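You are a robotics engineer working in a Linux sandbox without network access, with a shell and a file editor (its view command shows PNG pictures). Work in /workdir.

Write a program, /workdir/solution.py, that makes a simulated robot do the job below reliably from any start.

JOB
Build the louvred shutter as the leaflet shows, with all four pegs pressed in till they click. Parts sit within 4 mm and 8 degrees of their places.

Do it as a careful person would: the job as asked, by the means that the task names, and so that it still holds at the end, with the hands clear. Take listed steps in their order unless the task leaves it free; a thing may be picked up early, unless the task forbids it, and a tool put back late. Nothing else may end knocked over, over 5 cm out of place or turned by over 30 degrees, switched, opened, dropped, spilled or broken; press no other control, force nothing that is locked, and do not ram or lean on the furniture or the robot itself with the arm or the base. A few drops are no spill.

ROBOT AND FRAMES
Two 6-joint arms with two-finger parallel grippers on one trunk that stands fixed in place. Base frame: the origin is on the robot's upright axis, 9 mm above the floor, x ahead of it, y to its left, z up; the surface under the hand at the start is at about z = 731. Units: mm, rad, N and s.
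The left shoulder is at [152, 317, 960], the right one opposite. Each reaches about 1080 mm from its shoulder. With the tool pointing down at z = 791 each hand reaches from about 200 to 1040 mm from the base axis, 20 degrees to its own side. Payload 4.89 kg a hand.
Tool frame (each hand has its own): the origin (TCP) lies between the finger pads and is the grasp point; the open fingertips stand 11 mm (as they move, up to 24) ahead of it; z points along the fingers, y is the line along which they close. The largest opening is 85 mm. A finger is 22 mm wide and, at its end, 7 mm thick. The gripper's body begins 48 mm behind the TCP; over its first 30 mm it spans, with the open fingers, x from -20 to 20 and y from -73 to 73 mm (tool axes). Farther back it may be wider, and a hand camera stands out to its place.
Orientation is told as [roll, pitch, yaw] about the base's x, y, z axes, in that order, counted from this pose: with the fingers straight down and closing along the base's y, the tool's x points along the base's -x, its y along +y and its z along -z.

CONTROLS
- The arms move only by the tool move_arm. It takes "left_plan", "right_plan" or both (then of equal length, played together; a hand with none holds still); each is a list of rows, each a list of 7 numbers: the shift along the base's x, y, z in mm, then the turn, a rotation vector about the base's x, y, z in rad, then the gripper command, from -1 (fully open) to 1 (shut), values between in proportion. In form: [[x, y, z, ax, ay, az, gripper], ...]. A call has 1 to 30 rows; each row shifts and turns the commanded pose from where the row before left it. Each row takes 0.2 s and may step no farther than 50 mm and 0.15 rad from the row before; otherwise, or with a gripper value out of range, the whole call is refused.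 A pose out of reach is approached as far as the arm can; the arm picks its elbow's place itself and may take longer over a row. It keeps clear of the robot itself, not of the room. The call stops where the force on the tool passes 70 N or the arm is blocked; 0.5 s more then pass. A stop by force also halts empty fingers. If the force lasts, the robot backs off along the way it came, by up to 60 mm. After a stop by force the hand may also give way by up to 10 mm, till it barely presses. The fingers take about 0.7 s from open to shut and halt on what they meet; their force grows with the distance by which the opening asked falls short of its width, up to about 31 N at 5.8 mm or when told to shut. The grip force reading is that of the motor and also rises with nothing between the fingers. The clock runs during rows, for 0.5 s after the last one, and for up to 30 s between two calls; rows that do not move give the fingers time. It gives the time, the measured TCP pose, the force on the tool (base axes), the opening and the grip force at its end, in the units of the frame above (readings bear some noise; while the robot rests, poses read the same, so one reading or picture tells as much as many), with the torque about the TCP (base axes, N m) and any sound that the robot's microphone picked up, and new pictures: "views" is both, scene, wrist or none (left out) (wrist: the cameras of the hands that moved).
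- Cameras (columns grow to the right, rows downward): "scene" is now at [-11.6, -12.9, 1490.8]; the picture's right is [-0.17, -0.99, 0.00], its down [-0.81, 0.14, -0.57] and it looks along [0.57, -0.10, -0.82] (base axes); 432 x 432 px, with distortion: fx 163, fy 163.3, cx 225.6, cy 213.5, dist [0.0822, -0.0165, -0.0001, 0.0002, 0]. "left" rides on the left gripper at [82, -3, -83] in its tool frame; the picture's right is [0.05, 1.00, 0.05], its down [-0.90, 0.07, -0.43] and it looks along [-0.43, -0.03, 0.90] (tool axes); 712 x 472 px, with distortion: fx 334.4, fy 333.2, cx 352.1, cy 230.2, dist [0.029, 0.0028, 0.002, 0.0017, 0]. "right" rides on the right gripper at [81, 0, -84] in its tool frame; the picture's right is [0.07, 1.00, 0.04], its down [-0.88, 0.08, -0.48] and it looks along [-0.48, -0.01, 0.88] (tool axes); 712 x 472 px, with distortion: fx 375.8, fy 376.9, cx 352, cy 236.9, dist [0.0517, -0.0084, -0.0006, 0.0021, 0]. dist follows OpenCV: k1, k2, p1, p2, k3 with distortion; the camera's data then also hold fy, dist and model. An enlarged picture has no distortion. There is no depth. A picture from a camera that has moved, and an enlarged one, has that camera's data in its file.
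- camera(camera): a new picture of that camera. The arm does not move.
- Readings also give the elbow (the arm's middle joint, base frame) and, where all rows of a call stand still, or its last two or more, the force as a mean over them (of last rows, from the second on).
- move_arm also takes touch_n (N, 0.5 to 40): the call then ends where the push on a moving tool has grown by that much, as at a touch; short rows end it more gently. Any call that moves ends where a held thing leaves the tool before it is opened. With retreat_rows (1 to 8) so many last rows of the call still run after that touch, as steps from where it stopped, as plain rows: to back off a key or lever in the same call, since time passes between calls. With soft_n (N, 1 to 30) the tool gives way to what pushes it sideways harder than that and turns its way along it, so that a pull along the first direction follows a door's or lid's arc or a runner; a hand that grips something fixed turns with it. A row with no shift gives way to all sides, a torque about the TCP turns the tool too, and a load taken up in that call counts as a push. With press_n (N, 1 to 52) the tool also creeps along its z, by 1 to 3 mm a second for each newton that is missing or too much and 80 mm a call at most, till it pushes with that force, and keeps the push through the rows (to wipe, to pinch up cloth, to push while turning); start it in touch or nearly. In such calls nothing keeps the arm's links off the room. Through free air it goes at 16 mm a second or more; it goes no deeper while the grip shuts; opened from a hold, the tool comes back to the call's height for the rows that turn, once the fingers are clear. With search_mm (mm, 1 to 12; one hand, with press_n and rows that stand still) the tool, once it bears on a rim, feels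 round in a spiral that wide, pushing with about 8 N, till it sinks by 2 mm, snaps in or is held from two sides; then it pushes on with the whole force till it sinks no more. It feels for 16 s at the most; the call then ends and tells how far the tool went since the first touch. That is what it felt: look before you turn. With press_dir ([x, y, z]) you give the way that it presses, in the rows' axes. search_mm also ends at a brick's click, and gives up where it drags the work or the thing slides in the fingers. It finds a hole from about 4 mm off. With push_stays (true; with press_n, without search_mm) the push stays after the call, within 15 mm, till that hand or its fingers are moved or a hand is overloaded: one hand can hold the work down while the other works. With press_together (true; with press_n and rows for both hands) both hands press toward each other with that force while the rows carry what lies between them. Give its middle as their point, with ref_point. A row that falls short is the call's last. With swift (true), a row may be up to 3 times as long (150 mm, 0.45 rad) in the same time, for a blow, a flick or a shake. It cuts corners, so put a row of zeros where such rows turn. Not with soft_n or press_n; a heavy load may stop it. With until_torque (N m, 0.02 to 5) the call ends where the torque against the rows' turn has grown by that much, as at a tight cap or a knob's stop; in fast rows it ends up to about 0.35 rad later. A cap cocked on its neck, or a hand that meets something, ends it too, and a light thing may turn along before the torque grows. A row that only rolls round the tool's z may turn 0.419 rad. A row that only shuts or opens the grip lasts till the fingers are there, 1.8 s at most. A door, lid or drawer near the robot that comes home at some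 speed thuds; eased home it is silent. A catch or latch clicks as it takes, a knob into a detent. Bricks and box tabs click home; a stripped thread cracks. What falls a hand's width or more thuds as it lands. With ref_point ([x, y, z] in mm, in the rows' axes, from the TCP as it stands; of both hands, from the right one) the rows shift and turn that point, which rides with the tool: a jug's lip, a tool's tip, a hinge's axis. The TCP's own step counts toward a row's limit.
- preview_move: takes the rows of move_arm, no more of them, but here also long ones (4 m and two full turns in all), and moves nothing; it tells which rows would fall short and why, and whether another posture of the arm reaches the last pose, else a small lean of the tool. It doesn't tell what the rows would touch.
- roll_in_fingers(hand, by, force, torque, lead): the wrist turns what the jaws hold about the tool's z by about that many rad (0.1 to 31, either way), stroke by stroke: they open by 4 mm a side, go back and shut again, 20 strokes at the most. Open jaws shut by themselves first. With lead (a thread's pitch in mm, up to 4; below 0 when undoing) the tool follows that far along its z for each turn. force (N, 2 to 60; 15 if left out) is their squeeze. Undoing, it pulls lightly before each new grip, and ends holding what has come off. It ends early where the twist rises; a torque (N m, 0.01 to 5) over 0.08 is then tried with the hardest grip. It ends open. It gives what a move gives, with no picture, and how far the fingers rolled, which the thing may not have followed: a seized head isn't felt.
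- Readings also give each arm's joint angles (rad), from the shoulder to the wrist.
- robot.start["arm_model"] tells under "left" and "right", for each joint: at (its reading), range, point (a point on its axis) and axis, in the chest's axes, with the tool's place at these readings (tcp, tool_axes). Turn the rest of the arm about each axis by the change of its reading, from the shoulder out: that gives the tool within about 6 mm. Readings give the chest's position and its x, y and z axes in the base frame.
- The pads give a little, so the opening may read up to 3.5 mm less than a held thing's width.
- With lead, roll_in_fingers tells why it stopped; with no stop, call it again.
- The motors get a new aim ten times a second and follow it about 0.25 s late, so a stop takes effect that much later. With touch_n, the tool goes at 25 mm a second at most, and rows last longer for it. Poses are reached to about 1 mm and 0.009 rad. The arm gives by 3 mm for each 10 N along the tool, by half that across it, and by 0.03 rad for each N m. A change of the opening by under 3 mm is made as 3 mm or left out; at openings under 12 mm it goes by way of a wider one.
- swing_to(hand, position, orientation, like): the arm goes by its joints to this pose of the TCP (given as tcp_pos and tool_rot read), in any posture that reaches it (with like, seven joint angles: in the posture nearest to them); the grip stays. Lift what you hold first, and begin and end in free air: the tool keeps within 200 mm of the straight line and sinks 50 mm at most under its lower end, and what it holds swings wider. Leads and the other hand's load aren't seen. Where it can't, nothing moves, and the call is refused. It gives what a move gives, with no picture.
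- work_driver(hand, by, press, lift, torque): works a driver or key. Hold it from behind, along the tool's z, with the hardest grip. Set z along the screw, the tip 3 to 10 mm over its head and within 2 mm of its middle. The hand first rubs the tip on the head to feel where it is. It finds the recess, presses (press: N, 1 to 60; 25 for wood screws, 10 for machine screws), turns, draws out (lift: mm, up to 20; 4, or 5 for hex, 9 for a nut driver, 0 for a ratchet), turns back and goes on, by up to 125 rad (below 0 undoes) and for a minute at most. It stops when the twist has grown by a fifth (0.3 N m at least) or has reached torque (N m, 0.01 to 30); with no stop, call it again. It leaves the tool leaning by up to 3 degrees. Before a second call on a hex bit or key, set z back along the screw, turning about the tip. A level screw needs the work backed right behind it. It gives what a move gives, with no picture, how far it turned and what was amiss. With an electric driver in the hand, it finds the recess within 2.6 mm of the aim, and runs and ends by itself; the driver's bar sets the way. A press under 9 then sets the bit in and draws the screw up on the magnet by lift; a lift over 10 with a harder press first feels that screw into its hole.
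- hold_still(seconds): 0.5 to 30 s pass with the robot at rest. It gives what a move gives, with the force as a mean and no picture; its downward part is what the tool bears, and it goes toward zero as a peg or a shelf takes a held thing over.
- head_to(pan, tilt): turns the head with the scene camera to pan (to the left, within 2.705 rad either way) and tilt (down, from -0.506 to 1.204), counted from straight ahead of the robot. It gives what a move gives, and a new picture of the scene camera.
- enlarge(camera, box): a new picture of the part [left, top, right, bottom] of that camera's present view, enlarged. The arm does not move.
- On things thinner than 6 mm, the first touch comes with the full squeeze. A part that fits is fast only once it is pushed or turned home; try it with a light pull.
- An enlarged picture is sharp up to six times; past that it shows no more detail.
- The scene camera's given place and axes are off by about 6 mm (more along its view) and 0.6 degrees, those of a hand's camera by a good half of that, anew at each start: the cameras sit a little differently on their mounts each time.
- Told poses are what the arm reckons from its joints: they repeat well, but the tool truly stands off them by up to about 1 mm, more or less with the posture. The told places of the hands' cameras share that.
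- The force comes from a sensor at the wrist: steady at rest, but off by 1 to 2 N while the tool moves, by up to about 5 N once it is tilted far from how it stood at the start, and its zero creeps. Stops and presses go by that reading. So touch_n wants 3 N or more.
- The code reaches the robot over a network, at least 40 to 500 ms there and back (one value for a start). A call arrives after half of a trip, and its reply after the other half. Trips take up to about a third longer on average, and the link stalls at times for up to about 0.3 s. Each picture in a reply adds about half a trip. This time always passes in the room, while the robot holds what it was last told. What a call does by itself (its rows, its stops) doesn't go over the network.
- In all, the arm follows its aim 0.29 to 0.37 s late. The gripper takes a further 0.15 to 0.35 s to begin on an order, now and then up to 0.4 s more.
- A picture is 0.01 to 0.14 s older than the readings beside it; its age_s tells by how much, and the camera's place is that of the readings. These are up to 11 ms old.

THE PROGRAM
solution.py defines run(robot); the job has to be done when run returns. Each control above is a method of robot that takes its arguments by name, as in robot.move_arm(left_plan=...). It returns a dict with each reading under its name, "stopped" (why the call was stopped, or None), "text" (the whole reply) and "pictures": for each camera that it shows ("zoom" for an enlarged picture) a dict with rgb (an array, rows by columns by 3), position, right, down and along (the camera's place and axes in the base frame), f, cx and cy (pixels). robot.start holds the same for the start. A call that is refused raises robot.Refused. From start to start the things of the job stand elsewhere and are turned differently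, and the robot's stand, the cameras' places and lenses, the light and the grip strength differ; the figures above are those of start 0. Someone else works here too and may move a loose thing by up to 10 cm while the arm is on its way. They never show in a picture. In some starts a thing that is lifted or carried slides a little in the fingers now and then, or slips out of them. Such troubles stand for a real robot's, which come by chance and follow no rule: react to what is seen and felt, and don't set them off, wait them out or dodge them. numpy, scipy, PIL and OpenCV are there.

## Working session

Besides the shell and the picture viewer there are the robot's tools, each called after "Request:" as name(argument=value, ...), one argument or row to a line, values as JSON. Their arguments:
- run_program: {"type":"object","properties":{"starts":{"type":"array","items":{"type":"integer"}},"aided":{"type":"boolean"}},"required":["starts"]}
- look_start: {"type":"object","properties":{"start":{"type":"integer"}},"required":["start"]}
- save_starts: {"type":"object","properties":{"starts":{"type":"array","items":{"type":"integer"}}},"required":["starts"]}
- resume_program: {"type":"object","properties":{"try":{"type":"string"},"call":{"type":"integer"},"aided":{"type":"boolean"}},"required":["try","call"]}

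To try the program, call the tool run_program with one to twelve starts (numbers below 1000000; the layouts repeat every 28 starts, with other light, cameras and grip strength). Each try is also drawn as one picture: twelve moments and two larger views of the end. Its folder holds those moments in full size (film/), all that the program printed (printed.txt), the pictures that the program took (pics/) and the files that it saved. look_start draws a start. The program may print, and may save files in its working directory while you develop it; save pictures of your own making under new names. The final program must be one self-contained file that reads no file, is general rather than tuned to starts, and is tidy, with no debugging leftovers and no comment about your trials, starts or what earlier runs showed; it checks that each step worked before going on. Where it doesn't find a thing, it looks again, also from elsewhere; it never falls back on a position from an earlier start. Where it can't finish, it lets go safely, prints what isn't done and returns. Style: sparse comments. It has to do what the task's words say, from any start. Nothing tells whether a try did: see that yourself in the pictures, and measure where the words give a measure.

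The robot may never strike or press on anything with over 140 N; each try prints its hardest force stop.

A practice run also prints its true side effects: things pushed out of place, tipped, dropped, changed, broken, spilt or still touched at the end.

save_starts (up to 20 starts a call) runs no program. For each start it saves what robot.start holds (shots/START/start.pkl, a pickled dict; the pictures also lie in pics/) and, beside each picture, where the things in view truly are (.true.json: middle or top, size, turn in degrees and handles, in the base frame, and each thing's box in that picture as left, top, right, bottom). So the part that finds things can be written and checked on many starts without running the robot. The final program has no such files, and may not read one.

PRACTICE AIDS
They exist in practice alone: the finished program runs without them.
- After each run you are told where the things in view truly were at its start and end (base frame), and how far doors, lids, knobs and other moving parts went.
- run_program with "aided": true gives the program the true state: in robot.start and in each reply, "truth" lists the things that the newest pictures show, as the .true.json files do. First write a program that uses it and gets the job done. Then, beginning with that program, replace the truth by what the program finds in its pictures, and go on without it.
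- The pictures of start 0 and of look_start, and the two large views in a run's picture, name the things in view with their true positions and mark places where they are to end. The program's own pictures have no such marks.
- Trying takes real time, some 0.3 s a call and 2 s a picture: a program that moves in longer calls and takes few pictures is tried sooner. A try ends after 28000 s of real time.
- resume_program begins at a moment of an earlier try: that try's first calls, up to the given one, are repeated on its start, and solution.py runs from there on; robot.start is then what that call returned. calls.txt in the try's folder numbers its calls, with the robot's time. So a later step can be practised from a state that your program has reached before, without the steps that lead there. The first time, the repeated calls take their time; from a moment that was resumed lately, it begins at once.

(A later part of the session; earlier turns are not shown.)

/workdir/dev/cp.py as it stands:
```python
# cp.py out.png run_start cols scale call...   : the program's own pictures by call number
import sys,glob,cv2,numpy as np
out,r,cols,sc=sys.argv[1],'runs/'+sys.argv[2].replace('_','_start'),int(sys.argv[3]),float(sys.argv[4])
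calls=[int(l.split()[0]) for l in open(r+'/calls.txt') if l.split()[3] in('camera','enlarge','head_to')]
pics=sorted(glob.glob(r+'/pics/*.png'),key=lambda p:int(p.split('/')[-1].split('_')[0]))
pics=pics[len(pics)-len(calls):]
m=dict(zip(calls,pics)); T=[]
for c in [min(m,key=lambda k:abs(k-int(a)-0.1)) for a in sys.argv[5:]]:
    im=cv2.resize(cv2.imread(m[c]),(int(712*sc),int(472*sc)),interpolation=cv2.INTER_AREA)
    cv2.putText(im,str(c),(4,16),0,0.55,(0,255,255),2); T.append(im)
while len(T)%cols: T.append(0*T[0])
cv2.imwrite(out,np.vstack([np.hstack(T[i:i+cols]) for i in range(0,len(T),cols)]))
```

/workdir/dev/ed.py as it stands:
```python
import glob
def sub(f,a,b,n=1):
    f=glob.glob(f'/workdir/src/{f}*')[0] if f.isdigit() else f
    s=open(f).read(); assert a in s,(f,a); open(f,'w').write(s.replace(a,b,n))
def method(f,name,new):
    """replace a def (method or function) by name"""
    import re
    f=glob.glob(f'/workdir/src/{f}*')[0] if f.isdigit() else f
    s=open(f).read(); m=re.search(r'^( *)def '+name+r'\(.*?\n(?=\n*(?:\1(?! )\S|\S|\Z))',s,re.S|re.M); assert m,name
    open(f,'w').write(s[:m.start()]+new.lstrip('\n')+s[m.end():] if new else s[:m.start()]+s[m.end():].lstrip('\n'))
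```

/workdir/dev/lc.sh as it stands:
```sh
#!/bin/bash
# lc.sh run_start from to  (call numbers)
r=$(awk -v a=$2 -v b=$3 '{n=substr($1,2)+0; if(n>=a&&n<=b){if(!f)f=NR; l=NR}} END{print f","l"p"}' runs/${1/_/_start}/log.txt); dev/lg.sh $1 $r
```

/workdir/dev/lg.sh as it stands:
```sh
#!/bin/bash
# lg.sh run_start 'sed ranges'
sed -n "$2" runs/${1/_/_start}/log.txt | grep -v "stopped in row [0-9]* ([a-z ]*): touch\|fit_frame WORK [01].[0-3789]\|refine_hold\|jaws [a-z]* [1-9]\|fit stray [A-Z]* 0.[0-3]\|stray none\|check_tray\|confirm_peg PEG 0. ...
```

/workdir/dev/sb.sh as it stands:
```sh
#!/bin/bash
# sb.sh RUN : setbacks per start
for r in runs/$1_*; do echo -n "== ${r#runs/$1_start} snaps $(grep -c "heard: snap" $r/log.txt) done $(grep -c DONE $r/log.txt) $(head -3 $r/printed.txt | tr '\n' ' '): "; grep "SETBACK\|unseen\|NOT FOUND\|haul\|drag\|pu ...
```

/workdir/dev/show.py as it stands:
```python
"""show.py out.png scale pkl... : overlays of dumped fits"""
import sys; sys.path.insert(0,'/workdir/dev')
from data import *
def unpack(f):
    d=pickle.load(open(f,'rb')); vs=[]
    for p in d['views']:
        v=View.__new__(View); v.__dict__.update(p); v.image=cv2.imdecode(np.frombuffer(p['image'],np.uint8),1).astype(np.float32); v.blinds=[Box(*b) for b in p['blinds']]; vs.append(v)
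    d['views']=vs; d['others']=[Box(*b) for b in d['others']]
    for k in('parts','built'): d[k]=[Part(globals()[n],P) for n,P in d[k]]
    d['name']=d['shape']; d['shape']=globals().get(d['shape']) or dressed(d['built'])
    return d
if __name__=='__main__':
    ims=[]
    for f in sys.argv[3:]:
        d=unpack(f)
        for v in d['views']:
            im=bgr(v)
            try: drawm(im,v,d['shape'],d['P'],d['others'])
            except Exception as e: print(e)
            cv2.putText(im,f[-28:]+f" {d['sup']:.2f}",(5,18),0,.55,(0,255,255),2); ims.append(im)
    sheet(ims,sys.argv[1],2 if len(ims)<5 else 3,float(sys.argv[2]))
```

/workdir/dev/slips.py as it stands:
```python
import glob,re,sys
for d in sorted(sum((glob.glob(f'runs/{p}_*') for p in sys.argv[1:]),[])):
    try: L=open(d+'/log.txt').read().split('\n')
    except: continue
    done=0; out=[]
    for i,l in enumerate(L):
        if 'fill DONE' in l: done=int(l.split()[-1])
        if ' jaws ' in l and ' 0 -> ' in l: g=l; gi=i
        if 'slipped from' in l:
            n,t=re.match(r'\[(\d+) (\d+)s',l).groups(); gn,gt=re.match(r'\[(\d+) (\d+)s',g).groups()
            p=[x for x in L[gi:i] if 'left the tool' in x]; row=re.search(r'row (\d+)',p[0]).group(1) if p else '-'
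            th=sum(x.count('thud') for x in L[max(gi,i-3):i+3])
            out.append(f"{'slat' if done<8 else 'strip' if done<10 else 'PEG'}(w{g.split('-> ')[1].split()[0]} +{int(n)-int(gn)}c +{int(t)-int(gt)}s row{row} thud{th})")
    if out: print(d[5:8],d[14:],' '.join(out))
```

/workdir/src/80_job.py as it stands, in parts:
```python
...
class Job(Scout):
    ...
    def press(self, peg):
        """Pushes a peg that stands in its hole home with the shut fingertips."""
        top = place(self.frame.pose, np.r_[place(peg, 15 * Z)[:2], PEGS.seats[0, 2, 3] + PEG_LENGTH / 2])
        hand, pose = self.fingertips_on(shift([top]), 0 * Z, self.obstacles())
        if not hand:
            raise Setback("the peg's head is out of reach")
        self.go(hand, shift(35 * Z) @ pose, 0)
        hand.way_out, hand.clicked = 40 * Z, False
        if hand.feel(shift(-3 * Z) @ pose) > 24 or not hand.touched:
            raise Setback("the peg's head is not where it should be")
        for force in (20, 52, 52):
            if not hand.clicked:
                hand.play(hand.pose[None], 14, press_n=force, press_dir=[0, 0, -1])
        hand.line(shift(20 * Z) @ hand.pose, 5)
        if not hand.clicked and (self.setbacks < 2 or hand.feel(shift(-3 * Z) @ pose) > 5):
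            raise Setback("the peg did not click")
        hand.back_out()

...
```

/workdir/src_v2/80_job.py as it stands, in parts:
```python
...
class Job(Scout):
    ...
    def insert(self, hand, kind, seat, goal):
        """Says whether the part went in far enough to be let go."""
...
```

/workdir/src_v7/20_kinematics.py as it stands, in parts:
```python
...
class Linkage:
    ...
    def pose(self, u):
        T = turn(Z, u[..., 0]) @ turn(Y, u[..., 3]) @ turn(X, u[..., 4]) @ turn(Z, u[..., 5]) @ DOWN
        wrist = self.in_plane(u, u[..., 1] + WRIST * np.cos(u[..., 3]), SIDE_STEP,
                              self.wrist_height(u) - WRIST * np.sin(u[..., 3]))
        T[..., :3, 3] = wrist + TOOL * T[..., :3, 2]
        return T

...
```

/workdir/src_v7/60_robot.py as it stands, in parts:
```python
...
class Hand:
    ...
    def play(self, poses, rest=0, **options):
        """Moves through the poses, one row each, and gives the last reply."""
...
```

Request:
run_program(
  starts=[2028,2029,2030,2031,2032,2033,2034,2035,2036,2037,2039,2023],
  aided=true,
)

```text
start 2028: the program ran to its end; ended at 911 s after 424 calls; force stops 1, the hardest at 94 N; side effects: none; picture: runs/034_start2028/film.png
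truly, at the start (base frame, mm): white shutter frame middle [833.0, -24.0, 760.0], turned -105.0 degrees; teal slat middle [910.0, 417.0, 767.0], turned 73.0 degrees; teal slat middle [900.0, 382.0, 767.0], turned 73.0 degrees; teal slat middle [890.0, 348.0, 767.0], turned 73.0 degrees; teal slat middle [879.0, 313.0, 767.0], turned 73.0 degrees; teal slat middle [869.0, 279.0, 767.0], turned 73.0 degrees; teal slat middle [858.0, 245.0, 767.0], turned 73.0 degrees; teal slat middle [848.0, 210.0, 767.0], turned 73.0 degrees; teal slat middle [837.0, 176.0, 767.0], turned 73.0 degrees; white cover strip middle [806.0, -251.0, 761.0], turned 175.0 degrees; white cover strip middle [798.0, -325.0, 761.0], turned 171.0 degrees; wooden peg middle [702.0, -449.0, 745.0], turned 116.0 degrees; wooden peg middle [765.0, -376.0, 768.0], turned -34.0 degrees; wooden peg middle [824.0, -382.0, 768.0], turned -147.0 degrees; wooden peg middle [635.0, -237.0, 745.0], turned 135.0 degrees; peg board middle [799.0, -324.0, 755.0], turned -95.0 degrees
truly, at the end (base frame, mm): white shutter frame middle [831.0, -24.0, 760.0], turned -106.0 degrees; teal slat middle [811.0, -96.0, 759.0], turned 74.0 degrees; teal slat middle [803.0, -125.0, 759.0], turned 74.0 degrees; teal slat middle [827.0, -38.0, 759.0], turned 74.0 degrees; teal slat middle [819.0, -67.0, 759.0], turned 74.0 degrees; teal slat middle [835.0, -9.0, 759.0], turned 74.0 degrees; teal slat middle [843.0, 20.0, 759.0], turned 74.0 degrees; teal slat middle [852.0, 49.0, 759.0], turned 74.0 degrees; teal slat middle [859.0, 78.0, 759.0], turned 74.0 degrees; white cover strip middle [924.0, -50.0, 785.0], turned -106.0 degrees; white cover strip middle [738.0, 2.0, 785.0], turned -105.0 degrees; wooden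 peg middle [950.0, 46.0, 787.0], turned -140.0 degrees; wooden peg middle [712.0, -95.0, 787.0], turned -20.0 degrees; wooden peg middle [765.0, 98.0, 786.0], turned -119.0 degrees; wooden peg middle [897.0, -146.0, 787.0], turned -148.0 degrees; folded red t-shirt middle [903.0, 719.0, 768.0], turned -97.0 degrees

start 2029: the program ran to its end; ended at 884 s after 458 calls; force stops 0; side effects: none; picture: runs/034_start2029/film.png
truly, at the start (base frame, mm): white shutter frame middle [833.0, 24.0, 757.0], turned 20.0 degrees; teal slat middle [700.0, 473.0, 764.0], turned 102.0 degrees; teal slat middle [707.0, 437.0, 764.0], turned -78.0 degrees; teal slat middle [715.0, 402.0, 764.0], turned 102.0 degrees; teal slat middle [722.0, 367.0, 764.0], turned 102.0 degrees; teal slat middle [729.0, 331.0, 764.0], turned 102.0 degrees; teal slat middle [736.0, 296.0, 764.0], turned 102.0 degrees; teal slat middle [744.0, 261.0, 764.0], turned 102.0 degrees; teal slat middle [751.0, 226.0, 764.0], turned 102.0 degrees; white cover strip middle [836.0, -166.0, 758.0], turned -168.0 degrees; white cover strip middle [847.0, -233.0, 758.0], turned 13.0 degrees; wooden peg middle [985.0, -332.0, 742.0], turned 45.0 degrees; wooden peg middle [849.0, -277.0, 765.0], turned -89.0 degrees; wooden peg middle [918.0, -275.0, 765.0], turned -70.0 degrees; wooden peg middle [726.0, -352.0, 742.0], turned 32.0 degrees; slat board middle [726.0, 349.0, 746.0], turned -78.0 degrees
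truly, at the end (base frame, mm): white shutter frame middle [831.0, 23.0, 757.0], turned 20.0 degrees; teal slat middle [760.0, -4.0, 756.0], turned 20.0 degrees; teal slat middle [817.0, 17.0, 756.0], turned -160.0 degrees; teal slat middle [873.0, 38.0, 756.0], turned -160.0 degrees; teal slat middle [901.0, 47.0, 756.0], turned 20.0 degrees; teal slat middle [788.0, 7.0, 756.0], turned 20.0 degrees; teal slat middle [731.0, -13.0, 756.0], turned 20.0 degrees; teal slat middle [929.0, 58.0, 756.0], turned 20.0 degrees; teal slat middle [845.0, 27.0, 756.0], turned 20.0 degrees; white cover strip middle [864.0, -68.0, 782.0], turned -160.0 degrees; white cover strip middle [798.0, 113.0, 782.0], turned 20.0 degrees; wooden peg middle [892.0, 147.0, 783.0], turned -146.0 degrees; folded red t-shirt middle [615.0, 761.0, 765.0], turned -76.0 degrees; folded red t-shirt middle [627.0, 756.0, 744.0], turned -79.0 degrees; pink wrapped soap middle [812.0, 680.0, 744.0], turned -58.0 degrees; green soap dish middle [817.0, 843.0, 742.0], turned -94.0 degrees
truly, parts that move: brown gift mailer right front ear turns from 90 (shut) to 0 (open) degrees: -0 at the start, -0 to -0 on the way, -0 at the end

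start 2030: the program ran to its end; ended at 943 s after 463 calls; force stops 0; side effects: none; picture: runs/034_start2030/film.png
truly, at the start (base frame, mm): white shutter frame middle [886.0, -42.0, 762.0], turned -72.0 degrees; teal slat middle [755.0, 416.0, 769.0], turned 99.0 degrees; teal slat middle [760.0, 380.0, 769.0], turned 99.0 degrees; teal slat middle [766.0, 345.0, 769.0], turned 99.0 degrees; teal slat middle [771.0, 309.0, 769.0], turned 99.0 degrees; teal slat middle [777.0, 274.0, 769.0], turned 99.0 degrees; teal slat middle [783.0, 238.0, 769.0], turned 99.0 degrees; teal slat middle [788.0, 203.0, 769.0], turned 99.0 degrees; teal slat middle [794.0, 167.0, 769.0], turned 99.0 degrees; white cover strip middle [892.0, -247.0, 763.0], turned -163.0 degrees; white cover strip middle [900.0, -329.0, 763.0], turned -167.0 degrees; wooden peg middle [981.0, -458.0, 747.0], turned -158.0 degrees; wooden peg middle [885.0, -397.0, 770.0], turned 125.0 degrees; wooden peg middle [944.0, -384.0, 770.0], turned 155.0 degrees; wooden peg middle [1077.0, -248.0, 747.0], turned 61.0 degrees; peg board middle [902.0, -337.0, 757.0], turned -77.0 degrees
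truly, at the end (base frame, mm): white shutter frame middle [886.0, -42.0, 762.0], turned -72.0 degrees; teal slat middle [863.0, 30.0, 761.0], turned -72.0 degrees; teal slat middle [854.0, 59.0, 761.0], turned 108.0 degrees; teal slat middle [917.0, -142.0, 761.0], turned -72.0 degrees; teal slat middle [872.0, 1.0, 761.0], turned 108.0 degrees; teal slat middle [881.0, -27.0, 761.0], turned 108.0 degrees; teal slat middle [908.0, -113.0, 761.0], turned 108.0 degrees; teal slat middle [899.0, -84.0, 761.0], turned 108.0 degrees; teal slat middle [890.0, -56.0, 761.0], turned 108.0 degrees; white cover strip middle [978.0, -13.0, 787.0], turned -72.0 degrees; white cover strip middle [795.0, -72.0, 787.0], turned -72.0 degrees; wooden peg middle [947.0, 82.0, 788.0], turned -144.0 degrees; wooden peg middle [825.0, -166.0, 789.0], turned 113.0 degrees; wooden peg middle [765.0, 24.0, 788.0], turned -172.0 degrees; wooden peg middle [1008.0, -108.0, 788.0], turned 176.0 degrees; folded red t-shirt middle [622.0, 682.0, 770.0], turned -76.0 degrees

start 2031: the program ran to its end; ended at 992 s after 499 calls; force stops 0; side effects: none; picture: runs/034_start2031/film.png
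truly, at the start (base frame, mm): white shutter frame middle [801.0, 105.0, 755.0], turned -87.0 degrees; teal slat middle [1020.0, -169.0, 762.0], turned 3.0 degrees; teal slat middle [984.0, -170.0, 762.0], turned 3.0 degrees; teal slat middle [948.0, -172.0, 762.0], turned 3.0 degrees; teal slat middle [912.0, -174.0, 762.0], turned 3.0 degrees; teal slat middle [876.0, -176.0, 762.0], turned 3.0 degrees; teal slat middle [840.0, -178.0, 762.0], turned 3.0 degrees; teal slat middle [804.0, -179.0, 762.0], turned 3.0 degrees; teal slat middle [768.0, -181.0, 762.0], turned 3.0 degrees; white cover strip middle [753.0, 430.0, 756.0], turned 106.0 degrees; white cover strip middle [826.0, 461.0, 756.0], turned 98.0 degrees; wooden peg middle [924.0, 409.0, 750.0], turned 4.0 degrees; wooden peg middle [886.0, 436.0, 763.0], turned 162.0 degrees; wooden peg middle [869.0, 494.0, 763.0], turned 41.0 degrees; wooden peg middle [974.0, -315.0, 740.0], turned -105.0 degrees; peg board middle [825.0, 450.0, 750.0], turned 16.0 degrees
truly, at the end (base frame, mm): white shutter frame middle [800.0, 104.0, 755.0], turned -87.0 degrees; teal slat middle [805.0, 0.0, 754.0], turned -87.0 degrees; teal slat middle [804.0, 30.0, 754.0], turned -87.0 degrees; teal slat middle [795.0, 210.0, 754.0], turned -87.0 degrees; teal slat middle [797.0, 150.0, 754.0], turned -87.0 degrees; teal slat middle [796.0, 180.0, 754.0], turned -87.0 degrees; teal slat middle [800.0, 90.0, 754.0], turned 93.0 degrees; teal slat middle [803.0, 60.0, 754.0], turned 93.0 degrees; teal slat middle [800.0, 120.0, 754.0], turned -87.0 degrees; white cover strip middle [896.0, 109.0, 780.0], turned 93.0 degrees; white cover strip middle [704.0, 99.0, 780.0], turned -87.0 degrees; wooden peg middle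 [902.0, 10.0, 781.0], turned 145.0 degrees; wooden peg middle [710.0, -1.0, 781.0], turned -42.0 degrees; folded red t-shirt middle [750.0, 860.0, 763.0], turned -84.0 degrees; folded red t-shirt middle [761.0, 853.0, 742.0], turned -86.0 degrees; pink wrapped soap middle [951.0, 770.0, 742.0], turned -89.0 degrees

start 2032: the program ran to its end; ended at 1181 s after 585 calls; force stops 0; side effects: none; picture: runs/034_start2032/film.png
truly, at the start (base frame, mm): white shutter frame middle [815.0, -40.0, 764.0], turned -162.0 degrees; teal slat middle [713.0, -345.0, 771.0], turned -172.0 degrees; teal slat middle [748.0, -340.0, 771.0], turned -172.0 degrees; teal slat middle [784.0, -335.0, 771.0], turned -172.0 degrees; teal slat middle [819.0, -329.0, 771.0], turned -172.0 degrees; teal slat middle [855.0, -324.0, 771.0], turned -172.0 degrees; teal slat middle [891.0, -319.0, 771.0], turned -172.0 degrees; teal slat middle [926.0, -314.0, 771.0], turned -172.0 degrees; teal slat middle [962.0, -308.0, 771.0], turned -172.0 degrees; white cover strip middle [880.0, 307.0, 765.0], turned 90.0 degrees; white cover strip middle [802.0, 331.0, 765.0], turned 87.0 degrees; wooden peg middle [691.0, -478.0, 749.0], turned -123.0 degrees; wooden peg middle [715.0, 336.0, 770.0], turned -125.0 degrees; wooden peg middle [741.0, 280.0, 772.0], turned 13.0 degrees; wooden peg middle [826.0, -448.0, 748.0], turned -86.0 degrees; peg board middle [795.0, 313.0, 759.0], turned -177.0 degrees
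truly, at the end (base frame, mm): white shutter frame middle [817.0, -39.0, 764.0], turned -162.0 degrees; teal slat middle [861.0, -25.0, 763.0], turned 18.0 degrees; teal slat middle [890.0, -16.0, 763.0], turned -162.0 degrees; teal slat middle [832.0, -34.0, 763.0], turned -162.0 degrees; teal slat middle [718.0, -72.0, 763.0], turned -162.0 degrees; teal slat middle [747.0, -63.0, 763.0], turned -162.0 degrees; teal slat middle [804.0, -43.0, 763.0], turned -162.0 degrees; teal slat middle [775.0, -53.0, 763.0], turned -162.0 degrees; teal slat middle [918.0, -6.0, 763.0], turned 18.0 degrees; white cover strip middle [847.0, -130.0, 789.0], turned -162.0 degrees; white cover strip middle [787.0, 53.0, 789.0], turned -162.0 degrees; wooden peg middle [882.0, 83.0, 790.0], turned -152.0 degrees; wooden peg middle [692.0, 21.0, 790.0], turned -89.0 degrees; wooden peg middle [752.0, -161.0, 790.0], turned -89.0 degrees; folded red t-shirt middle [753.0, 713.0, 772.0], turned -87.0 degrees; folded red t-shirt middle [764.0, 706.0, 751.0], turned -90.0 degrees

start 2033: the program ran to its end; ended at 1070 s after 511 calls; force stops 0; side effects: none; picture: runs/034_start2033/film.png
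truly, at the start (base frame, mm): white shutter frame middle [821.0, 239.0, 763.0], turned 106.0 degrees; teal slat middle [956.0, -19.0, 770.0], turned -158.0 degrees; teal slat middle [923.0, -33.0, 770.0], turned 22.0 degrees; teal slat middle [889.0, -46.0, 770.0], turned 22.0 degrees; teal slat middle [856.0, -60.0, 770.0], turned 22.0 degrees; teal slat middle [823.0, -73.0, 770.0], turned 22.0 degrees; teal slat middle [789.0, -87.0, 770.0], turned 22.0 degrees; teal slat middle [756.0, -100.0, 770.0], turned 22.0 degrees; teal slat middle [722.0, -114.0, 770.0], turned 22.0 degrees; white cover strip middle [636.0, 530.0, 764.0], turned 108.0 degrees; white cover strip middle [699.0, 550.0, 764.0], turned 104.0 degrees; wooden peg middle [825.0, 458.0, 758.0], turned -160.0 degrees; wooden peg middle [768.0, 542.0, 771.0], turned 148.0 degrees; wooden peg middle [770.0, 598.0, 771.0], turned 160.0 degrees; wooden peg middle [907.0, -186.0, 748.0], turned -178.0 degrees; peg board middle [706.0, 553.0, 758.0], turned 18.0 degrees
truly, at the end (base frame, mm): white shutter frame middle [822.0, 239.0, 763.0], turned 107.0 degrees; teal slat middle [834.0, 195.0, 762.0], turned -73.0 degrees; teal slat middle [852.0, 137.0, 762.0], turned 107.0 degrees; teal slat middle [817.0, 252.0, 762.0], turned 107.0 degrees; teal slat middle [791.0, 338.0, 762.0], turned 107.0 degrees; teal slat middle [827.0, 224.0, 762.0], turned 107.0 degrees; teal slat middle [844.0, 166.0, 762.0], turned 107.0 degrees; teal slat middle [810.0, 281.0, 762.0], turned -73.0 degrees; teal slat middle [800.0, 310.0, 762.0], turned -73.0 degrees; white cover strip middle [730.0, 211.0, 788.0], turned 107.0 degrees; white cover strip middle [915.0, 267.0, 788.0], turned -73.0 degrees;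 wooden peg middle [886.0, 362.0, 789.0], turned 176.0 degrees; wooden peg middle [702.0, 307.0, 789.0], turned -60.0 degrees; wooden peg middle [759.0, 115.0, 789.0], turned 102.0 degrees; wooden peg middle [943.0, 170.0, 789.0], turned 165.0 degrees; folded red t-shirt middle [595.0, 959.0, 771.0], turned -77.0 degrees

start 2034: the program ran to its end; ended at 1211 s after 570 calls; force stops 0; side effects: none; picture: runs/034_start2034/film.png
truly, at the start (base frame, mm): white shutter frame middle [806.0, -168.0, 754.0], turned -11.0 degrees; teal slat middle [930.0, 303.0, 761.0], turned 72.0 degrees; teal slat middle [919.0, 269.0, 761.0], turned 72.0 degrees; teal slat middle [908.0, 234.0, 761.0], turned 72.0 degrees; teal slat middle [897.0, 200.0, 761.0], turned 72.0 degrees; teal slat middle [886.0, 166.0, 761.0], turned 72.0 degrees; teal slat middle [875.0, 132.0, 761.0], turned 72.0 degrees; teal slat middle [864.0, 97.0, 761.0], turned 72.0 degrees; teal slat middle [853.0, 63.0, 761.0], turned 72.0 degrees; white cover strip middle [770.0, -386.0, 755.0], turned 170.0 degrees; white cover strip middle [765.0, -441.0, 755.0], turned 170.0 degrees; wooden peg middle [579.0, -411.0, 739.0], turned -56.0 degrees; wooden peg middle [724.0, -497.0, 762.0], turned -6.0 degrees; wooden peg middle [783.0, -508.0, 762.0], turned -33.0 degrees; wooden peg middle [644.0, -467.0, 748.0], turned -25.0 degrees; peg board middle [763.0, -449.0, 749.0], turned -100.0 degrees
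truly, at the end (base frame, mm): white shutter frame middle [805.0, -166.0, 754.0], turned -10.0 degrees; teal slat middle [907.0, -185.0, 753.0], turned -10.0 degrees; teal slat middle [878.0, -179.0, 753.0], turned -10.0 degrees; teal slat middle [730.0, -152.0, 753.0], turned -10.0 degrees; teal slat middle [701.0, -147.0, 753.0], turned -10.0 degrees; teal slat middle [848.0, -174.0, 753.0], turned 170.0 degrees; teal slat middle [819.0, -169.0, 753.0], turned 170.0 degrees; teal slat middle [789.0, -164.0, 753.0], turned 170.0 degrees; teal slat middle [760.0, -158.0, 753.0], turned 170.0 degrees; white cover strip middle [822.0, -71.0, 779.0], turned 169.0 degrees; white cover strip middle [788.0, -261.0, 779.0], turned 170.0 degrees; wooden peg middle [920.0, -89.0, 780.0], turned -164.0 degrees; folded red t-shirt middle [962.0, 589.0, 762.0], turned -103.0 degrees; folded red t-shirt middle [971.0, 579.0, 741.0], turned -105.0 degrees; peg board middle [763.0, -449.0, 749.0], turned -100.0 degrees

start 2035: the program ran to its end; ended at 857 s after 429 calls; force stops 0; side effects: none; picture: runs/034_start2035/film.png
truly, at the start (base frame, mm): white shutter frame middle [846.0, -55.0, 768.0], turned -95.0 degrees; teal slat middle [861.0, 420.0, 775.0], turned 87.0 degrees; teal slat middle [859.0, 384.0, 775.0], turned 87.0 degrees; teal slat middle [857.0, 349.0, 775.0], turned 87.0 degrees; teal slat middle [855.0, 313.0, 775.0], turned 87.0 degrees; teal slat middle [853.0, 277.0, 775.0], turned 87.0 degrees; teal slat middle [850.0, 241.0, 775.0], turned 87.0 degrees; teal slat middle [848.0, 205.0, 775.0], turned 86.0 degrees; teal slat middle [846.0, 169.0, 775.0], turned 87.0 degrees; white cover strip middle [794.0,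 -292.0, 769.0], turned 155.0 degrees; white cover strip middle [796.0, -381.0, 769.0], turned 159.0 degrees; wooden peg middle [627.0, -118.0, 753.0], turned 57.0 degrees; wooden peg middle [753.0, -419.0, 776.0], turned -44.0 degrees; wooden peg middle [790.0, -451.0, 776.0], turned -163.0 degrees; wooden peg middle [642.0, -387.0, 759.0], turned -171.0 degrees; slat board middle [854.0, 295.0, 757.0], turned -93.0 degrees
truly, at the end (base frame, mm): white shutter frame middle [847.0, -55.0, 768.0], turned -95.0 degrees; teal slat middle [846.0, -69.0, 767.0], turned 85.0 degrees; teal slat middle [855.0, 51.0, 767.0], turned 85.0 degrees; teal slat middle [848.0, -39.0, 767.0], turned 85.0 degrees; teal slat middle [852.0, 21.0, 767.0], turned 85.0 degrees; teal slat middle [849.0, -10.0, 767.0], turned 85.0 degrees; teal slat middle [843.0, -99.0, 767.0], turned 85.0 degrees; teal slat middle [839.0, -159.0, 767.0], turned 85.0 degrees; teal slat middle [841.0, -129.0, 767.0], turned 85.0 degrees; white cover strip middle [751.0, -47.0, 793.0], turned -95.0 degrees; white cover strip middle [943.0, -62.0, 793.0], turned -95.0 degrees; wooden peg middle [950.0, 37.0, 794.0], turned -154.0 degrees; wooden peg middle [743.0, -147.0, 794.0], turned 176.0 degrees; wooden peg middle [759.0, 53.0, 794.0], turned 161.0 degrees; wooden peg middle [935.0, -162.0, 794.0], turned -131.0 degrees; folded red t-shirt middle [784.0, 692.0, 776.0], turned -90.0 degrees

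start 2036: the program ran to its end; ended at 886 s after 453 calls; force stops 0; side effects: none; picture: runs/034_start2036/film.png
truly, at the start (base frame, mm): white shutter frame middle [780.0, 141.0, 763.0], turned 15.0 degrees; teal slat middle [661.0, 544.0, 770.0], turned 112.0 degrees; teal slat middle [674.0, 511.0, 770.0], turned 112.0 degrees; teal slat middle [687.0, 477.0, 770.0], turned 112.0 degrees; teal slat middle [701.0, 444.0, 770.0], turned 112.0 degrees; teal slat middle [714.0, 410.0, 770.0], turned 112.0 degrees; teal slat middle [727.0, 377.0, 770.0], turned 112.0 degrees; teal slat middle [741.0, 344.0, 770.0], turned 112.0 degrees; teal slat middle [754.0, 310.0, 770.0], turned 112.0 degrees; white cover strip middle [825.0, -96.0, 764.0], turned -163.0 degrees; white cover strip middle [866.0, -153.0, 764.0], turned -162.0 degrees; wooden peg middle [761.0, -335.0, 748.0], turned 147.0 degrees; wooden peg middle [863.0, -233.0, 771.0], turned -68.0 degrees; wooden peg middle [914.0, -192.0, 771.0], turned -116.0 degrees; wooden peg middle [988.0, -288.0, 748.0], turned -48.0 degrees; slat board middle [707.0, 427.0, 752.0], turned -68.0 degrees
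truly, at the end (base frame, mm): white shutter frame middle [779.0, 143.0, 763.0], turned 16.0 degrees; teal slat middle [735.0, 131.0, 762.0], turned 16.0 degrees; teal slat middle [677.0, 115.0, 762.0], turned 16.0 degrees; teal slat middle [706.0, 123.0, 762.0], turned 16.0 degrees; teal slat middle [851.0, 164.0, 762.0], turned 16.0 degrees; teal slat middle [793.0, 147.0, 762.0], turned 16.0 degrees; teal slat middle [764.0, 139.0, 762.0], turned 16.0 degrees; teal slat middle [880.0, 172.0, 762.0], turned 16.0 degrees; teal slat middle [822.0, 155.0, 762.0], turned 16.0 degrees; white cover strip middle [805.0, 50.0, 788.0], turned -164.0 degrees; white cover strip middle [753.0, 236.0, 788.0], turned -164.0 degrees; wooden peg middle [849.0, 263.0, 789.0], turned -133.0 degrees; wooden peg middle [710.0, 23.0, 789.0], turned -112.0 degrees; wooden peg middle [657.0, 208.0, 789.0], turned -87.0 degrees; wooden peg middle [902.0, 78.0, 789.0], turned -134.0 degrees; folded red t-shirt middle [575.0, 828.0, 771.0], turned -76.0 degrees

start 2037: the program ran to its end; ended at 1117 s after 504 calls; force stops 0; side effects: none; picture: runs/034_start2037/film.png
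truly, at the start (base frame, mm): white shutter frame middle [870.0, -9.0, 757.0], turned -82.0 degrees; teal slat middle [770.0, 437.0, 764.0], turned 91.0 degrees; teal slat middle [771.0, 401.0, 764.0], turned 91.0 degrees; teal slat middle [771.0, 365.0, 764.0], turned 91.0 degrees; teal slat middle [772.0, 329.0, 764.0], turned 91.0 degrees; teal slat middle [773.0, 293.0, 764.0], turned 91.0 degrees; teal slat middle [774.0, 257.0, 764.0], turned 91.0 degrees; teal slat middle [775.0, 221.0, 764.0], turned 91.0 degrees; teal slat middle [776.0, 185.0, 764.0], turned 91.0 degrees; white cover strip middle [906.0, -231.0, 758.0], turned 6.0 degrees; white cover strip middle [962.0, -294.0, 758.0], turned 4.0 degrees; wooden peg middle [850.0, -398.0, 752.0], turned 62.0 degrees; wooden peg middle [891.0, -363.0, 765.0], turned 13.0 degrees; wooden peg middle [940.0, -377.0, 765.0], turned -155.0 degrees; wooden peg middle [999.0, -445.0, 742.0], turned -143.0 degrees; slat board middle [773.0, 311.0, 746.0], turned -89.0 degrees
truly, at the end (base frame, mm): white shutter frame middle [868.0, -9.0, 757.0], turned -83.0 degrees; teal slat middle [866.0, 7.0, 756.0], turned 97.0 degrees; teal slat middle [863.0, 36.0, 756.0], turned 97.0 degrees; teal slat middle [859.0, 66.0, 756.0], turned 97.0 degrees; teal slat middle [855.0, 96.0, 756.0], turned 97.0 degrees; teal slat middle [881.0, -113.0, 756.0], turned -83.0 degrees; teal slat middle [869.0, -23.0, 756.0], turned 97.0 degrees; teal slat middle [874.0, -53.0, 756.0], turned 97.0 degrees; teal slat middle [878.0, -83.0, 756.0], turned 97.0 degrees; white cover strip middle [773.0, -21.0, 782.0], turned 97.0 degrees; white cover strip middle [964.0, 4.0, 782.0], turned 97.0 degrees; wooden peg middle [976.0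, -96.0, 783.0], turned -166.0 degrees; wooden peg middle [786.0, -120.0, 783.0], turned 20.0 degrees; wooden peg middle [760.0, 78.0, 783.0], turned -118.0 degrees; wooden peg middle [951.0, 102.0, 783.0], turned -156.0 degrees; folded red t-shirt middle [673.0, 703.0, 765.0], turned -79.0 degrees

start 2039: the program ran to its end; ended at 897 s after 447 calls; force stops 0; side effects: none; picture: runs/034_start2039/film.png
truly, at the start (base frame, mm): white shutter frame middle [805.0, -105.0, 769.0], turned -92.0 degrees; teal slat middle [821.0, 341.0, 776.0], turned 91.0 degrees; teal slat middle [822.0, 305.0, 776.0], turned 91.0 degrees; teal slat middle [822.0, 269.0, 776.0], turned 91.0 degrees; teal slat middle [823.0, 233.0, 776.0], turned 91.0 degrees; teal slat middle [824.0, 197.0, 776.0], turned 91.0 degrees; teal slat middle [825.0, 161.0, 776.0], turned 91.0 degrees; teal slat middle [826.0, 125.0, 776.0], turned 91.0 degrees; teal slat middle [826.0, 89.0, 776.0], turned 91.0 degrees; white cover strip middle [830.0, -337.0, 762.0], turned -7.0 degrees; white cover strip middle [798.0, -420.0, 770.0], turned -20.0 degrees; wooden peg middle [894.0, -531.0, 764.0], turned 136.0 degrees; wooden peg middle [750.0, -487.0, 777.0], turned -97.0 degrees; wooden peg middle [799.0, -516.0, 775.0], turned 177.0 degrees; wooden peg middle [621.0, -257.0, 754.0], turned -18.0 degrees; peg board middle [787.0, -436.0, 764.0], turned -97.0 degrees
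truly, at the end (base frame, mm): white shutter frame middle [804.0, -105.0, 769.0], turned -92.0 degrees; teal slat middle [809.0, 0.0, 768.0], turned 88.0 degrees; teal slat middle [808.0, -30.0, 768.0], turned 88.0 degrees; teal slat middle [806.0, -60.0, 768.0], turned 88.0 degrees; teal slat middle [805.0, -90.0, 768.0], turned 88.0 degrees; teal slat middle [801.0, -209.0, 768.0], turned 88.0 degrees; teal slat middle [803.0, -119.0, 768.0], turned 88.0 degrees; teal slat middle [802.0, -179.0, 768.0], turned 88.0 degrees; teal slat middle [803.0, -150.0, 768.0], turned 88.0 degrees; white cover strip middle [709.0, -102.0, 794.0], turned 88.0 degrees; white cover strip middle [901.0, -109.0, 794.0], turned 88.0 degrees; wooden peg middle [897.0, -209.0, 795.0], turned -165.0 degrees; wooden peg middle [904.0, -9.0, 796.0], turned -153.0 degrees; folded red t-shirt middle [785.0, 621.0, 777.0], turned -91.0 degrees; folded red t-shirt middle [795.0, 613.0, 756.0], turned -93.0 degrees; pink wrapped soap middle [949.0, 502.0, 756.0], turned -45.0 degrees

start 2023: the program ran to its end; ended at 780 s after 408 calls; force stops 0; side effects: none; picture: runs/034_start2023/film.png
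truly, at the start (base frame, mm): white shutter frame middle [830.0, -34.0, 762.0], turned -169.0 degrees; teal slat middle [742.0, 445.0, 769.0], turned 100.0 degrees; teal slat middle [748.0, 409.0, 769.0], turned 100.0 degrees; teal slat middle [755.0, 374.0, 769.0], turned 100.0 degrees; teal slat middle [761.0, 338.0, 769.0], turned 100.0 degrees; teal slat middle [768.0, 303.0, 769.0], turned 100.0 degrees; teal slat middle [764.0, 265.0, 769.0], turned 100.0 degrees; teal slat middle [781.0, 232.0, 769.0], turned 100.0 degrees; teal slat middle [787.0, 197.0, 769.0], turned 100.0 degrees; white cover strip middle [874.0, -245.0, 763.0], turned -159.0 degrees; white cover strip middle [890.0, -327.0, 763.0], turned 17.0 degrees; wooden peg middle [907.0, -386.0, 771.0], turned -10.0 degrees; wooden peg middle [961.0, -362.0, 771.0], turned -49.0 degrees; wooden peg middle [739.0, -227.0, 747.0], turned -87.0 degrees; slat board middle [765.0, 321.0, 751.0], turned -80.0 degrees; pink wrapped soap middle [860.0, 623.0, 749.0], turned -90.0 degrees
truly, at the end (base frame, mm): white shutter frame middle [830.0, -34.0, 762.0], turned -169.0 degrees; teal slat middle [845.0, -30.0, 762.0], turned 11.0 degrees; teal slat middle [816.0, -36.0, 762.0], turned 11.0 degrees; teal slat middle [904.0, -21.0, 762.0], turned 11.0 degrees; teal slat middle [875.0, -25.0, 762.0], turned 11.0 degrees; teal slat middle [786.0, -42.0, 762.0], turned 11.0 degrees; teal slat middle [934.0, -14.0, 762.0], turned 11.0 degrees; teal slat middle [727.0, -53.0, 762.0], turned 11.0 degrees; teal slat middle [757.0, -47.0, 762.0], turned 11.0 degrees; white cover strip middle [812.0, 61.0, 787.0], turned -170.0 degrees; white cover strip middle [847.0, -129.0, 787.0], turned 10.0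 degrees; wooden peg middle [911.0, 79.0, 789.0], turned 121.0 degrees; wooden peg middle [749.0, -147.0, 789.0], turned -24.0 degrees; wooden peg middle [946.0, -110.0, 789.0], turned -140.0 degrees; folded red t-shirt middle [627.0, 697.0, 771.0], turned -75.0 degrees; folded red t-shirt middle [639.0, 692.0, 749.0], turned -78.0 degrees
```

```bash
cd /workdir && export OMP_NUM_THREADS=1; dev/sb.sh 034 | cut -c1-300; python dev/slips.py 034; python dev/pegoff.py 034; grep -B7 -A2 -m1 "passed its limit" runs/034_start2028/log.txt | cut -c1-260
```

```text
== 2023 snaps 4 done 14 : 
== 2028 snaps 4 done 14 : 
== 2029 snaps 4 done 14 : [429] frame?;
== 2030 snaps 4 done 14 : 
== 2031 snaps 4 done 14 : [183] haul RACK [-38.4 -11.3 0. ] -> [-37.8 -10.8 0. ];[183] no slat can be gripped;[226] haul RACK [-38.4 -11.3 0. ] -> [-75.6 -22.1 0. ];[226] no slat can be gripped;[498] haul RACK [75.6 22.1 -0. ] -> [ 0.4 -0.4 0. ];
== 2032 snaps 4 done 14 : [99] the slat does not sit in its place;[466] the grip missed;[501] the grip missed;[536] the part is not where it was;
== 2033 snaps 4 done 14 : [108] the grip missed;[189] slip;
== 2034 snaps 4 done 14 : [71] slip;[264] slip;[288] slip;
== 2035 snaps 4 done 14 : 
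== 2036 snaps 4 done 14 : [390] frame?;
== 2037 snaps 4 done 14 : [237] the slat did not go in;[329] the strip did not go in;
== 2039 snaps 4 done 14 : 
034 2033 slat(w6.0 +1c +2s row6 thud0)
034 2034 slat(w6.0 +1c +2s row- thud0) slat(w6.0 +1c +2s row6 thud0) slat(w6.0 +3c +7s row13 thud0)
z-30/l0/F1/o183.9>t-1,z-1S z8/l3/F0/o1.4>t1,z9S z8/l3/F-1/o0.1>t1,z9S z8/l3/F-1/o1.8>t1,z9S z8/l4/F-1/o1.0>t1,z9S z8/l4/F0/o1.2>t1,z10S z8/l3/F-3/o0.7>t1,z8S z8/l4/F0/o2.2>t1,z9S z9/l4/F-1/o0.3>t1,z9S z9/l4/F-1/o0.9>t1,z10S z9/l4/F1/o0.6>t1,z9S z9/l4/F1/o2.3>t1,z10S z9/l4/F0/o0.8>t1,z9S z10/l6/F1/o2.2>t2,z10S z12/l1/F4/o-0.1>t1,z11S z12/l1/F4/o1.0>t3,z12S z12/l1/F3/o1.9>t1,z12S z12/l6/F-4/o1.1>t1,z14S z12/l8/F-3/o1.5>t5,z13S z12/l8/F-4/o1.9>t5,z12S z12/l2/F9/o1.7>t2,z14-S z12/l2/F-2/o0.2>t1,z13S z12/l2/F2/o1.4>t2,z13S z12/l2/F3/o0.7>t2,z12S z12/l2/F3/o1.3>t8,z13S z12/l2/F4/o1.5>t4,z12S z12/l2/F4/o1.0>t2,z13S z13/l8/F-4/o0.9>t3,z14S z13/l1/F1/o0.0>t1,z11S z13/l9/F-5/o3.4>t6,z13S z13/l8/F-4/o1.2>t3,z13S z13/l9/F-3/o0.5>t4,z15S z13/l9/F-3/o0.3>t2,z14S z13/l9/F-4/o0.1>t2,z14S z13/l8/F-2/o2.1>t3,z14-S z13/l8/F-3/o0.2>t0,z15S z13/l3/F-4/o0.9>t2,z14S z13/l9/F-4/o1.9>t4,z15S z14/l9/F-1/o0.9>t3,z15S z14/l9/F-5/o1.7>t4,z15S z14/l1/F0/o0.5>t1,z15S z15/l10/F-1/o1.9>t3,z16S z15/l10/F-3/o1.3>t5,z15-S z15/l4/F-1/o1.4>t6,z16-S z15/l4/F-0/o1.0>t3,z15S z15/l4/F0/o1.9>t5,z18S z16/l3/F2/o1.4>t4,z15-S z16/l12/F0/o0.4>t3,z17S z16/l6/F0/o0.4>t4,z17S
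[415 886s r1171]   fit fit_frame WORK 0.30 d [0.  0.6 0.3] r[0. 0. 3.] 
[415 886s r1171]   fit fit_frame WORK 0.22 d [-1.6 -4.3  0.4] r[ 0. -0.  3.] 
[415 886s r1171]   fit fit_frame WORK 0.74 d [-7.7  1.8 -0.1] r[0. 0. 3.] 
[417 890s r1174]   fit sitting PEG 0.93 d [-0.2  1.3 15.6] r[-0.6 -0.6  0. ] true [-0.2 -0.6 -0.2]
[419 897s r1182]   ! right stopped in row 8 (right hand): touch  F [0.3, 0.6, 0.4] op 0.0
[419 897s r1182] feel left [ -0.7  -0.3 -18.6] F[0.3 0.6 0.4]
[420 901s r1196] play PRESS [ 905.4 -144.   840. ] F[-1.6 -0.1 19.6] op 0.0 {'stopped': None}
[421 903s r1204]   ! right stopped in row 5 (right hand): the force on the tool passed its limit at 94 N (the readings are from after the stop); the commanded pose is now the measured one ['heard: snap', 'stops so far: 1, the hardest at 94 N'] F [-0.5, 0.6, 2.
[421 903s r1204] play PRESS [ 905.  -144.7  832. ] F[-0.5  0.6  2.7] op 0.0 {'stopped': 'stopped in row 5 (right hand): the force on the tool passed its limit at 94 N (the readings are from after the stop); the commanded pose is now the measured one', 'heard':
[422 905s r1208]   ! right  ['stops so far: 1, the hardest at 94 N'] F [0.6, 0.8, -0.2] op 0.0
```

```bash
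cd /workdir && python - <<'E'
import sys; sys.path.insert(0,'dev')
from ed import *
sub('80','''        for force in (20, 52, 52):
            if not hand.clicked:
                hand.play(hand.pose[None], 14, press_n=force, press_dir=[0, 0, -1])''','''        for force in (16, 22, 28, 35, 43, 52):  # by degrees, or the hand slams down when the peg gives
            if not hand.clicked:
                hand.play(hand.pose[None], 14, press_n=force, press_dir=[0, 0, -1])''')
E
dev/lc.sh 034_2032 86 104; echo; dev/lc.sh 034_2032 456 545 | grep -v "fit_frame\|confirm_peg"
```

```text
[87] fit measure_hold SLAT 0.58 d [ -0.5 -10.4 5.4] r[-19.2 -0.5 0.3] true [ 0.7 1.5 -2.5]
[89] fit check_hold SLAT 0.65 d [ 0.4 -0.1 -0.6] r[-0.1 0.1 -0.1] true [-0.6 1.6 -1.6]
[94] feel left [ 8.7 2.7 -15.4] F[1.3 0.8 3.5] load [-65.5 0.3 40.7]
[95] fit check_hold SLAT 0.49 d [0.3 0.4 0. ] r[ 0.4 -1. -0.9] true [-0.7 0.7 -0.2]
[99] fit sitting SLAT 0.88 d [-0.3 -0. 21.4] r[-15.1 0.5 0.1] true [ 1.1 -0.9 -1. ]
[99] fit sitting SLAT 0.86 d [-0.2 -0. 0.1] r[-0.2 0.2 -0. ] true [ 1.3 -0.9 -1.1]
[99] SETBACK fill the slat does not sit in its place
[103] fit sitting SLAT 0.90 d [-0.3 -0. 21.4] r[-15.1 0.4 0.1] true [ 1.1 -0.9 -0.6]
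[103] fit sitting SLAT 0.87 d [-0.2 -0. 0.1] r[-0.2 0.2 -0. ] true [ 1.3 -0.9 -0.8]

[457] fit recheck_strip LAID_STRIP 0.95 d [-0.2 0. 0. ] r[ 0. -0. 0.] 
[457] plan_pick right [ 826.3 -448.9 748.4] grasp 130 [23.3 0. 10.2] w16 tilt 21 cam [ 1. 0.1 -0.2]
[465] jaws right 0 -> 0.0 at [ 836.6 -454.8 771.4] tilt 22 cam [ 1. 0.1 -0.3]
[466] SETBACK grip the grip missed
[473] fit sitting PEG 0.19 d [ 0. 2.5 15.4] r[-1.2 0.3 0. ] true [ 0.4 -193.8 -19.4]
[475] fit recheck_strip LAID_STRIP 0.99 d [-0.1 -0. 0. ] r[ 0. -0. -0.] 
[493] find PEG missing 0 [ 923 -436 749]
[493] plan_pick right [ 923.1 -435.8 749.1] grasp 220 [ 21.2 0. -12. ] w8 tilt 15 cam [-1. 0.1 0. ]
[500] jaws right 0 -> 0.0 at [ 911.3 -441.1 773.4] tilt 15 cam [-1. 0.1 -0. ]
[501] SETBACK grip the grip missed
[508] fit sitting PEG 0.14 d [-0.5 -0.1 21.1] r[-3.9 1.3 -0. ] true [ 1.7 -189.8 -33.4]
[510] fit recheck_strip LAID_STRIP 1.00 d [0.1 0. 0. ] r[ 0. -0. 0.] 
[518] find PEG missing 0 [ 924 -433 748]
[518] plan_pick right [ 924.2 -432.5 747.9] grasp 287 [18.8 -6. 0. ] w38 tilt 45 cam [-0. -0.7 -0.7]
[525] jaws right 0 -> 38.8 at [ 922.1 -442.8 766.6] tilt 45 cam [ 0.1 -0.7 -0.7]
[531] plan_pick right [ 839.2 -326.3 759.5] grasp 42 [17.5 0. 22.9] w16 tilt 50 cam [ 0.5 -0.4 0.8]
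[536] SETBACK pick the part is not where it was
[543] fit sitting PEG 0.16 d [-0.1 0.5 20.2] r[-3.4 1.8 -0. ] true [ 1.5 -190.8 -31. ]
[545] fit recheck_strip LAID_STRIP 0.99 d [ 0. -0. 0.] r[ 0. -0. -0.] 
```

```bash
cd /workdir && grep "close_in PEG\|confirm_peg PEG 0.[5-9]" runs/034_start2032/log.txt | tail -12 | cut -c1-140; dev/lc.sh 034_2032 526 531; ls runs/034_start2032 | grep "f4[6-9].*close_in\|f5.*close_in" | tr '\n' ' '; cat dev/one.py | head -30; python dev/cp.py v/a.png 034_2032 4 0.55 460 462 495 497 520 522 534 536
```

```text
[343 672s r911]   fit confirm_peg PEG 0.99 d [ -0.3   0.  -34.9] r[ 0.4 -0.9  0. ] true [-1.   0.   0.9]
[343 672s r912]   fit confirm_peg PEG 0.79 d [ 0.6 -0.2 35. ] r[-0.2 -0.3 -0. ] true [ 0.8  0.  21. ]
[347 678s r918]   fit confirm_peg PEG 0.89 d [  0.3  -0.7 -38.8] r[-0.3 -1.2 -0. ] true [-0.5  0.4  1.2]
[347 678s r919]   fit confirm_peg PEG 0.73 d [ 0.9 -0.2 39.1] r[ 0.3  0.1 -0. ] true [ 0.6  0.4 20.5]
[351 685s r925]   fit confirm_peg PEG 0.59 d [41.8 -0.4  4. ] r[ 0.  -2.8 -0. ] true [  -9.1   31.1 -127.8]
[360 701s r947]   fit confirm_peg PEG 0.90 d [35.6 -0.4 -1.1] r[ 0.  -0.3 -0. ] true [-0.2  0.   0.2]
[364 708s r955]   fit confirm_peg PEG 0.91 d [37.  -0.3 -0.4] r[ 0.1 -1.2  0. ] true [-0.6  0.9 -0.2]
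[493 985s r1343]   fit confirm_peg PEG 0.94 d [36.4  0.2 -0.3] r[-0.   0.3 -0. ] true [0.1 0.9 0.9]
[518 1034s r1387]   fit confirm_peg PEG 0.90 d [37.2  0.9  0.9] r[ 0.1 -3.5  0. ] true [-1.1  0.5  0.8]
[553 1121s r1476]   fit confirm_peg PEG 0.94 d [35.2  1.7  0.2] r[0.1 0.4 0. ] true [-0.2 -0.2  0.2]
[531] plan_pick right [ 839.2 -326.3 759.5] grasp 42 [17.5 0. 22.9] w16 tilt 50 cam [ 0.5 -0.4 0.8]
"""one.py out.png cols scale pkl:viewindex ... : one view of each dump"""
import sys; sys.path.insert(0,'/workdir/dev')
from show import *
ims=[]
for a in sys.argv[4:]:
    f,k=a.split(':'); d=unpack(f); v=d['views'][int(k)]; im=bgr(v)
    try: drawm(im,v,d['shape'],d['P'],d['others'])
    except Exception as e: print(e)
    cv2.putText(im,f[-28:]+f" {d['sup']:.2f}",(5,18),0,.55,(0,255,255),2); ims.append(im)
sheet(ims,sys.argv[1],int(sys.argv[2]),float(sys.argv[3]))
```

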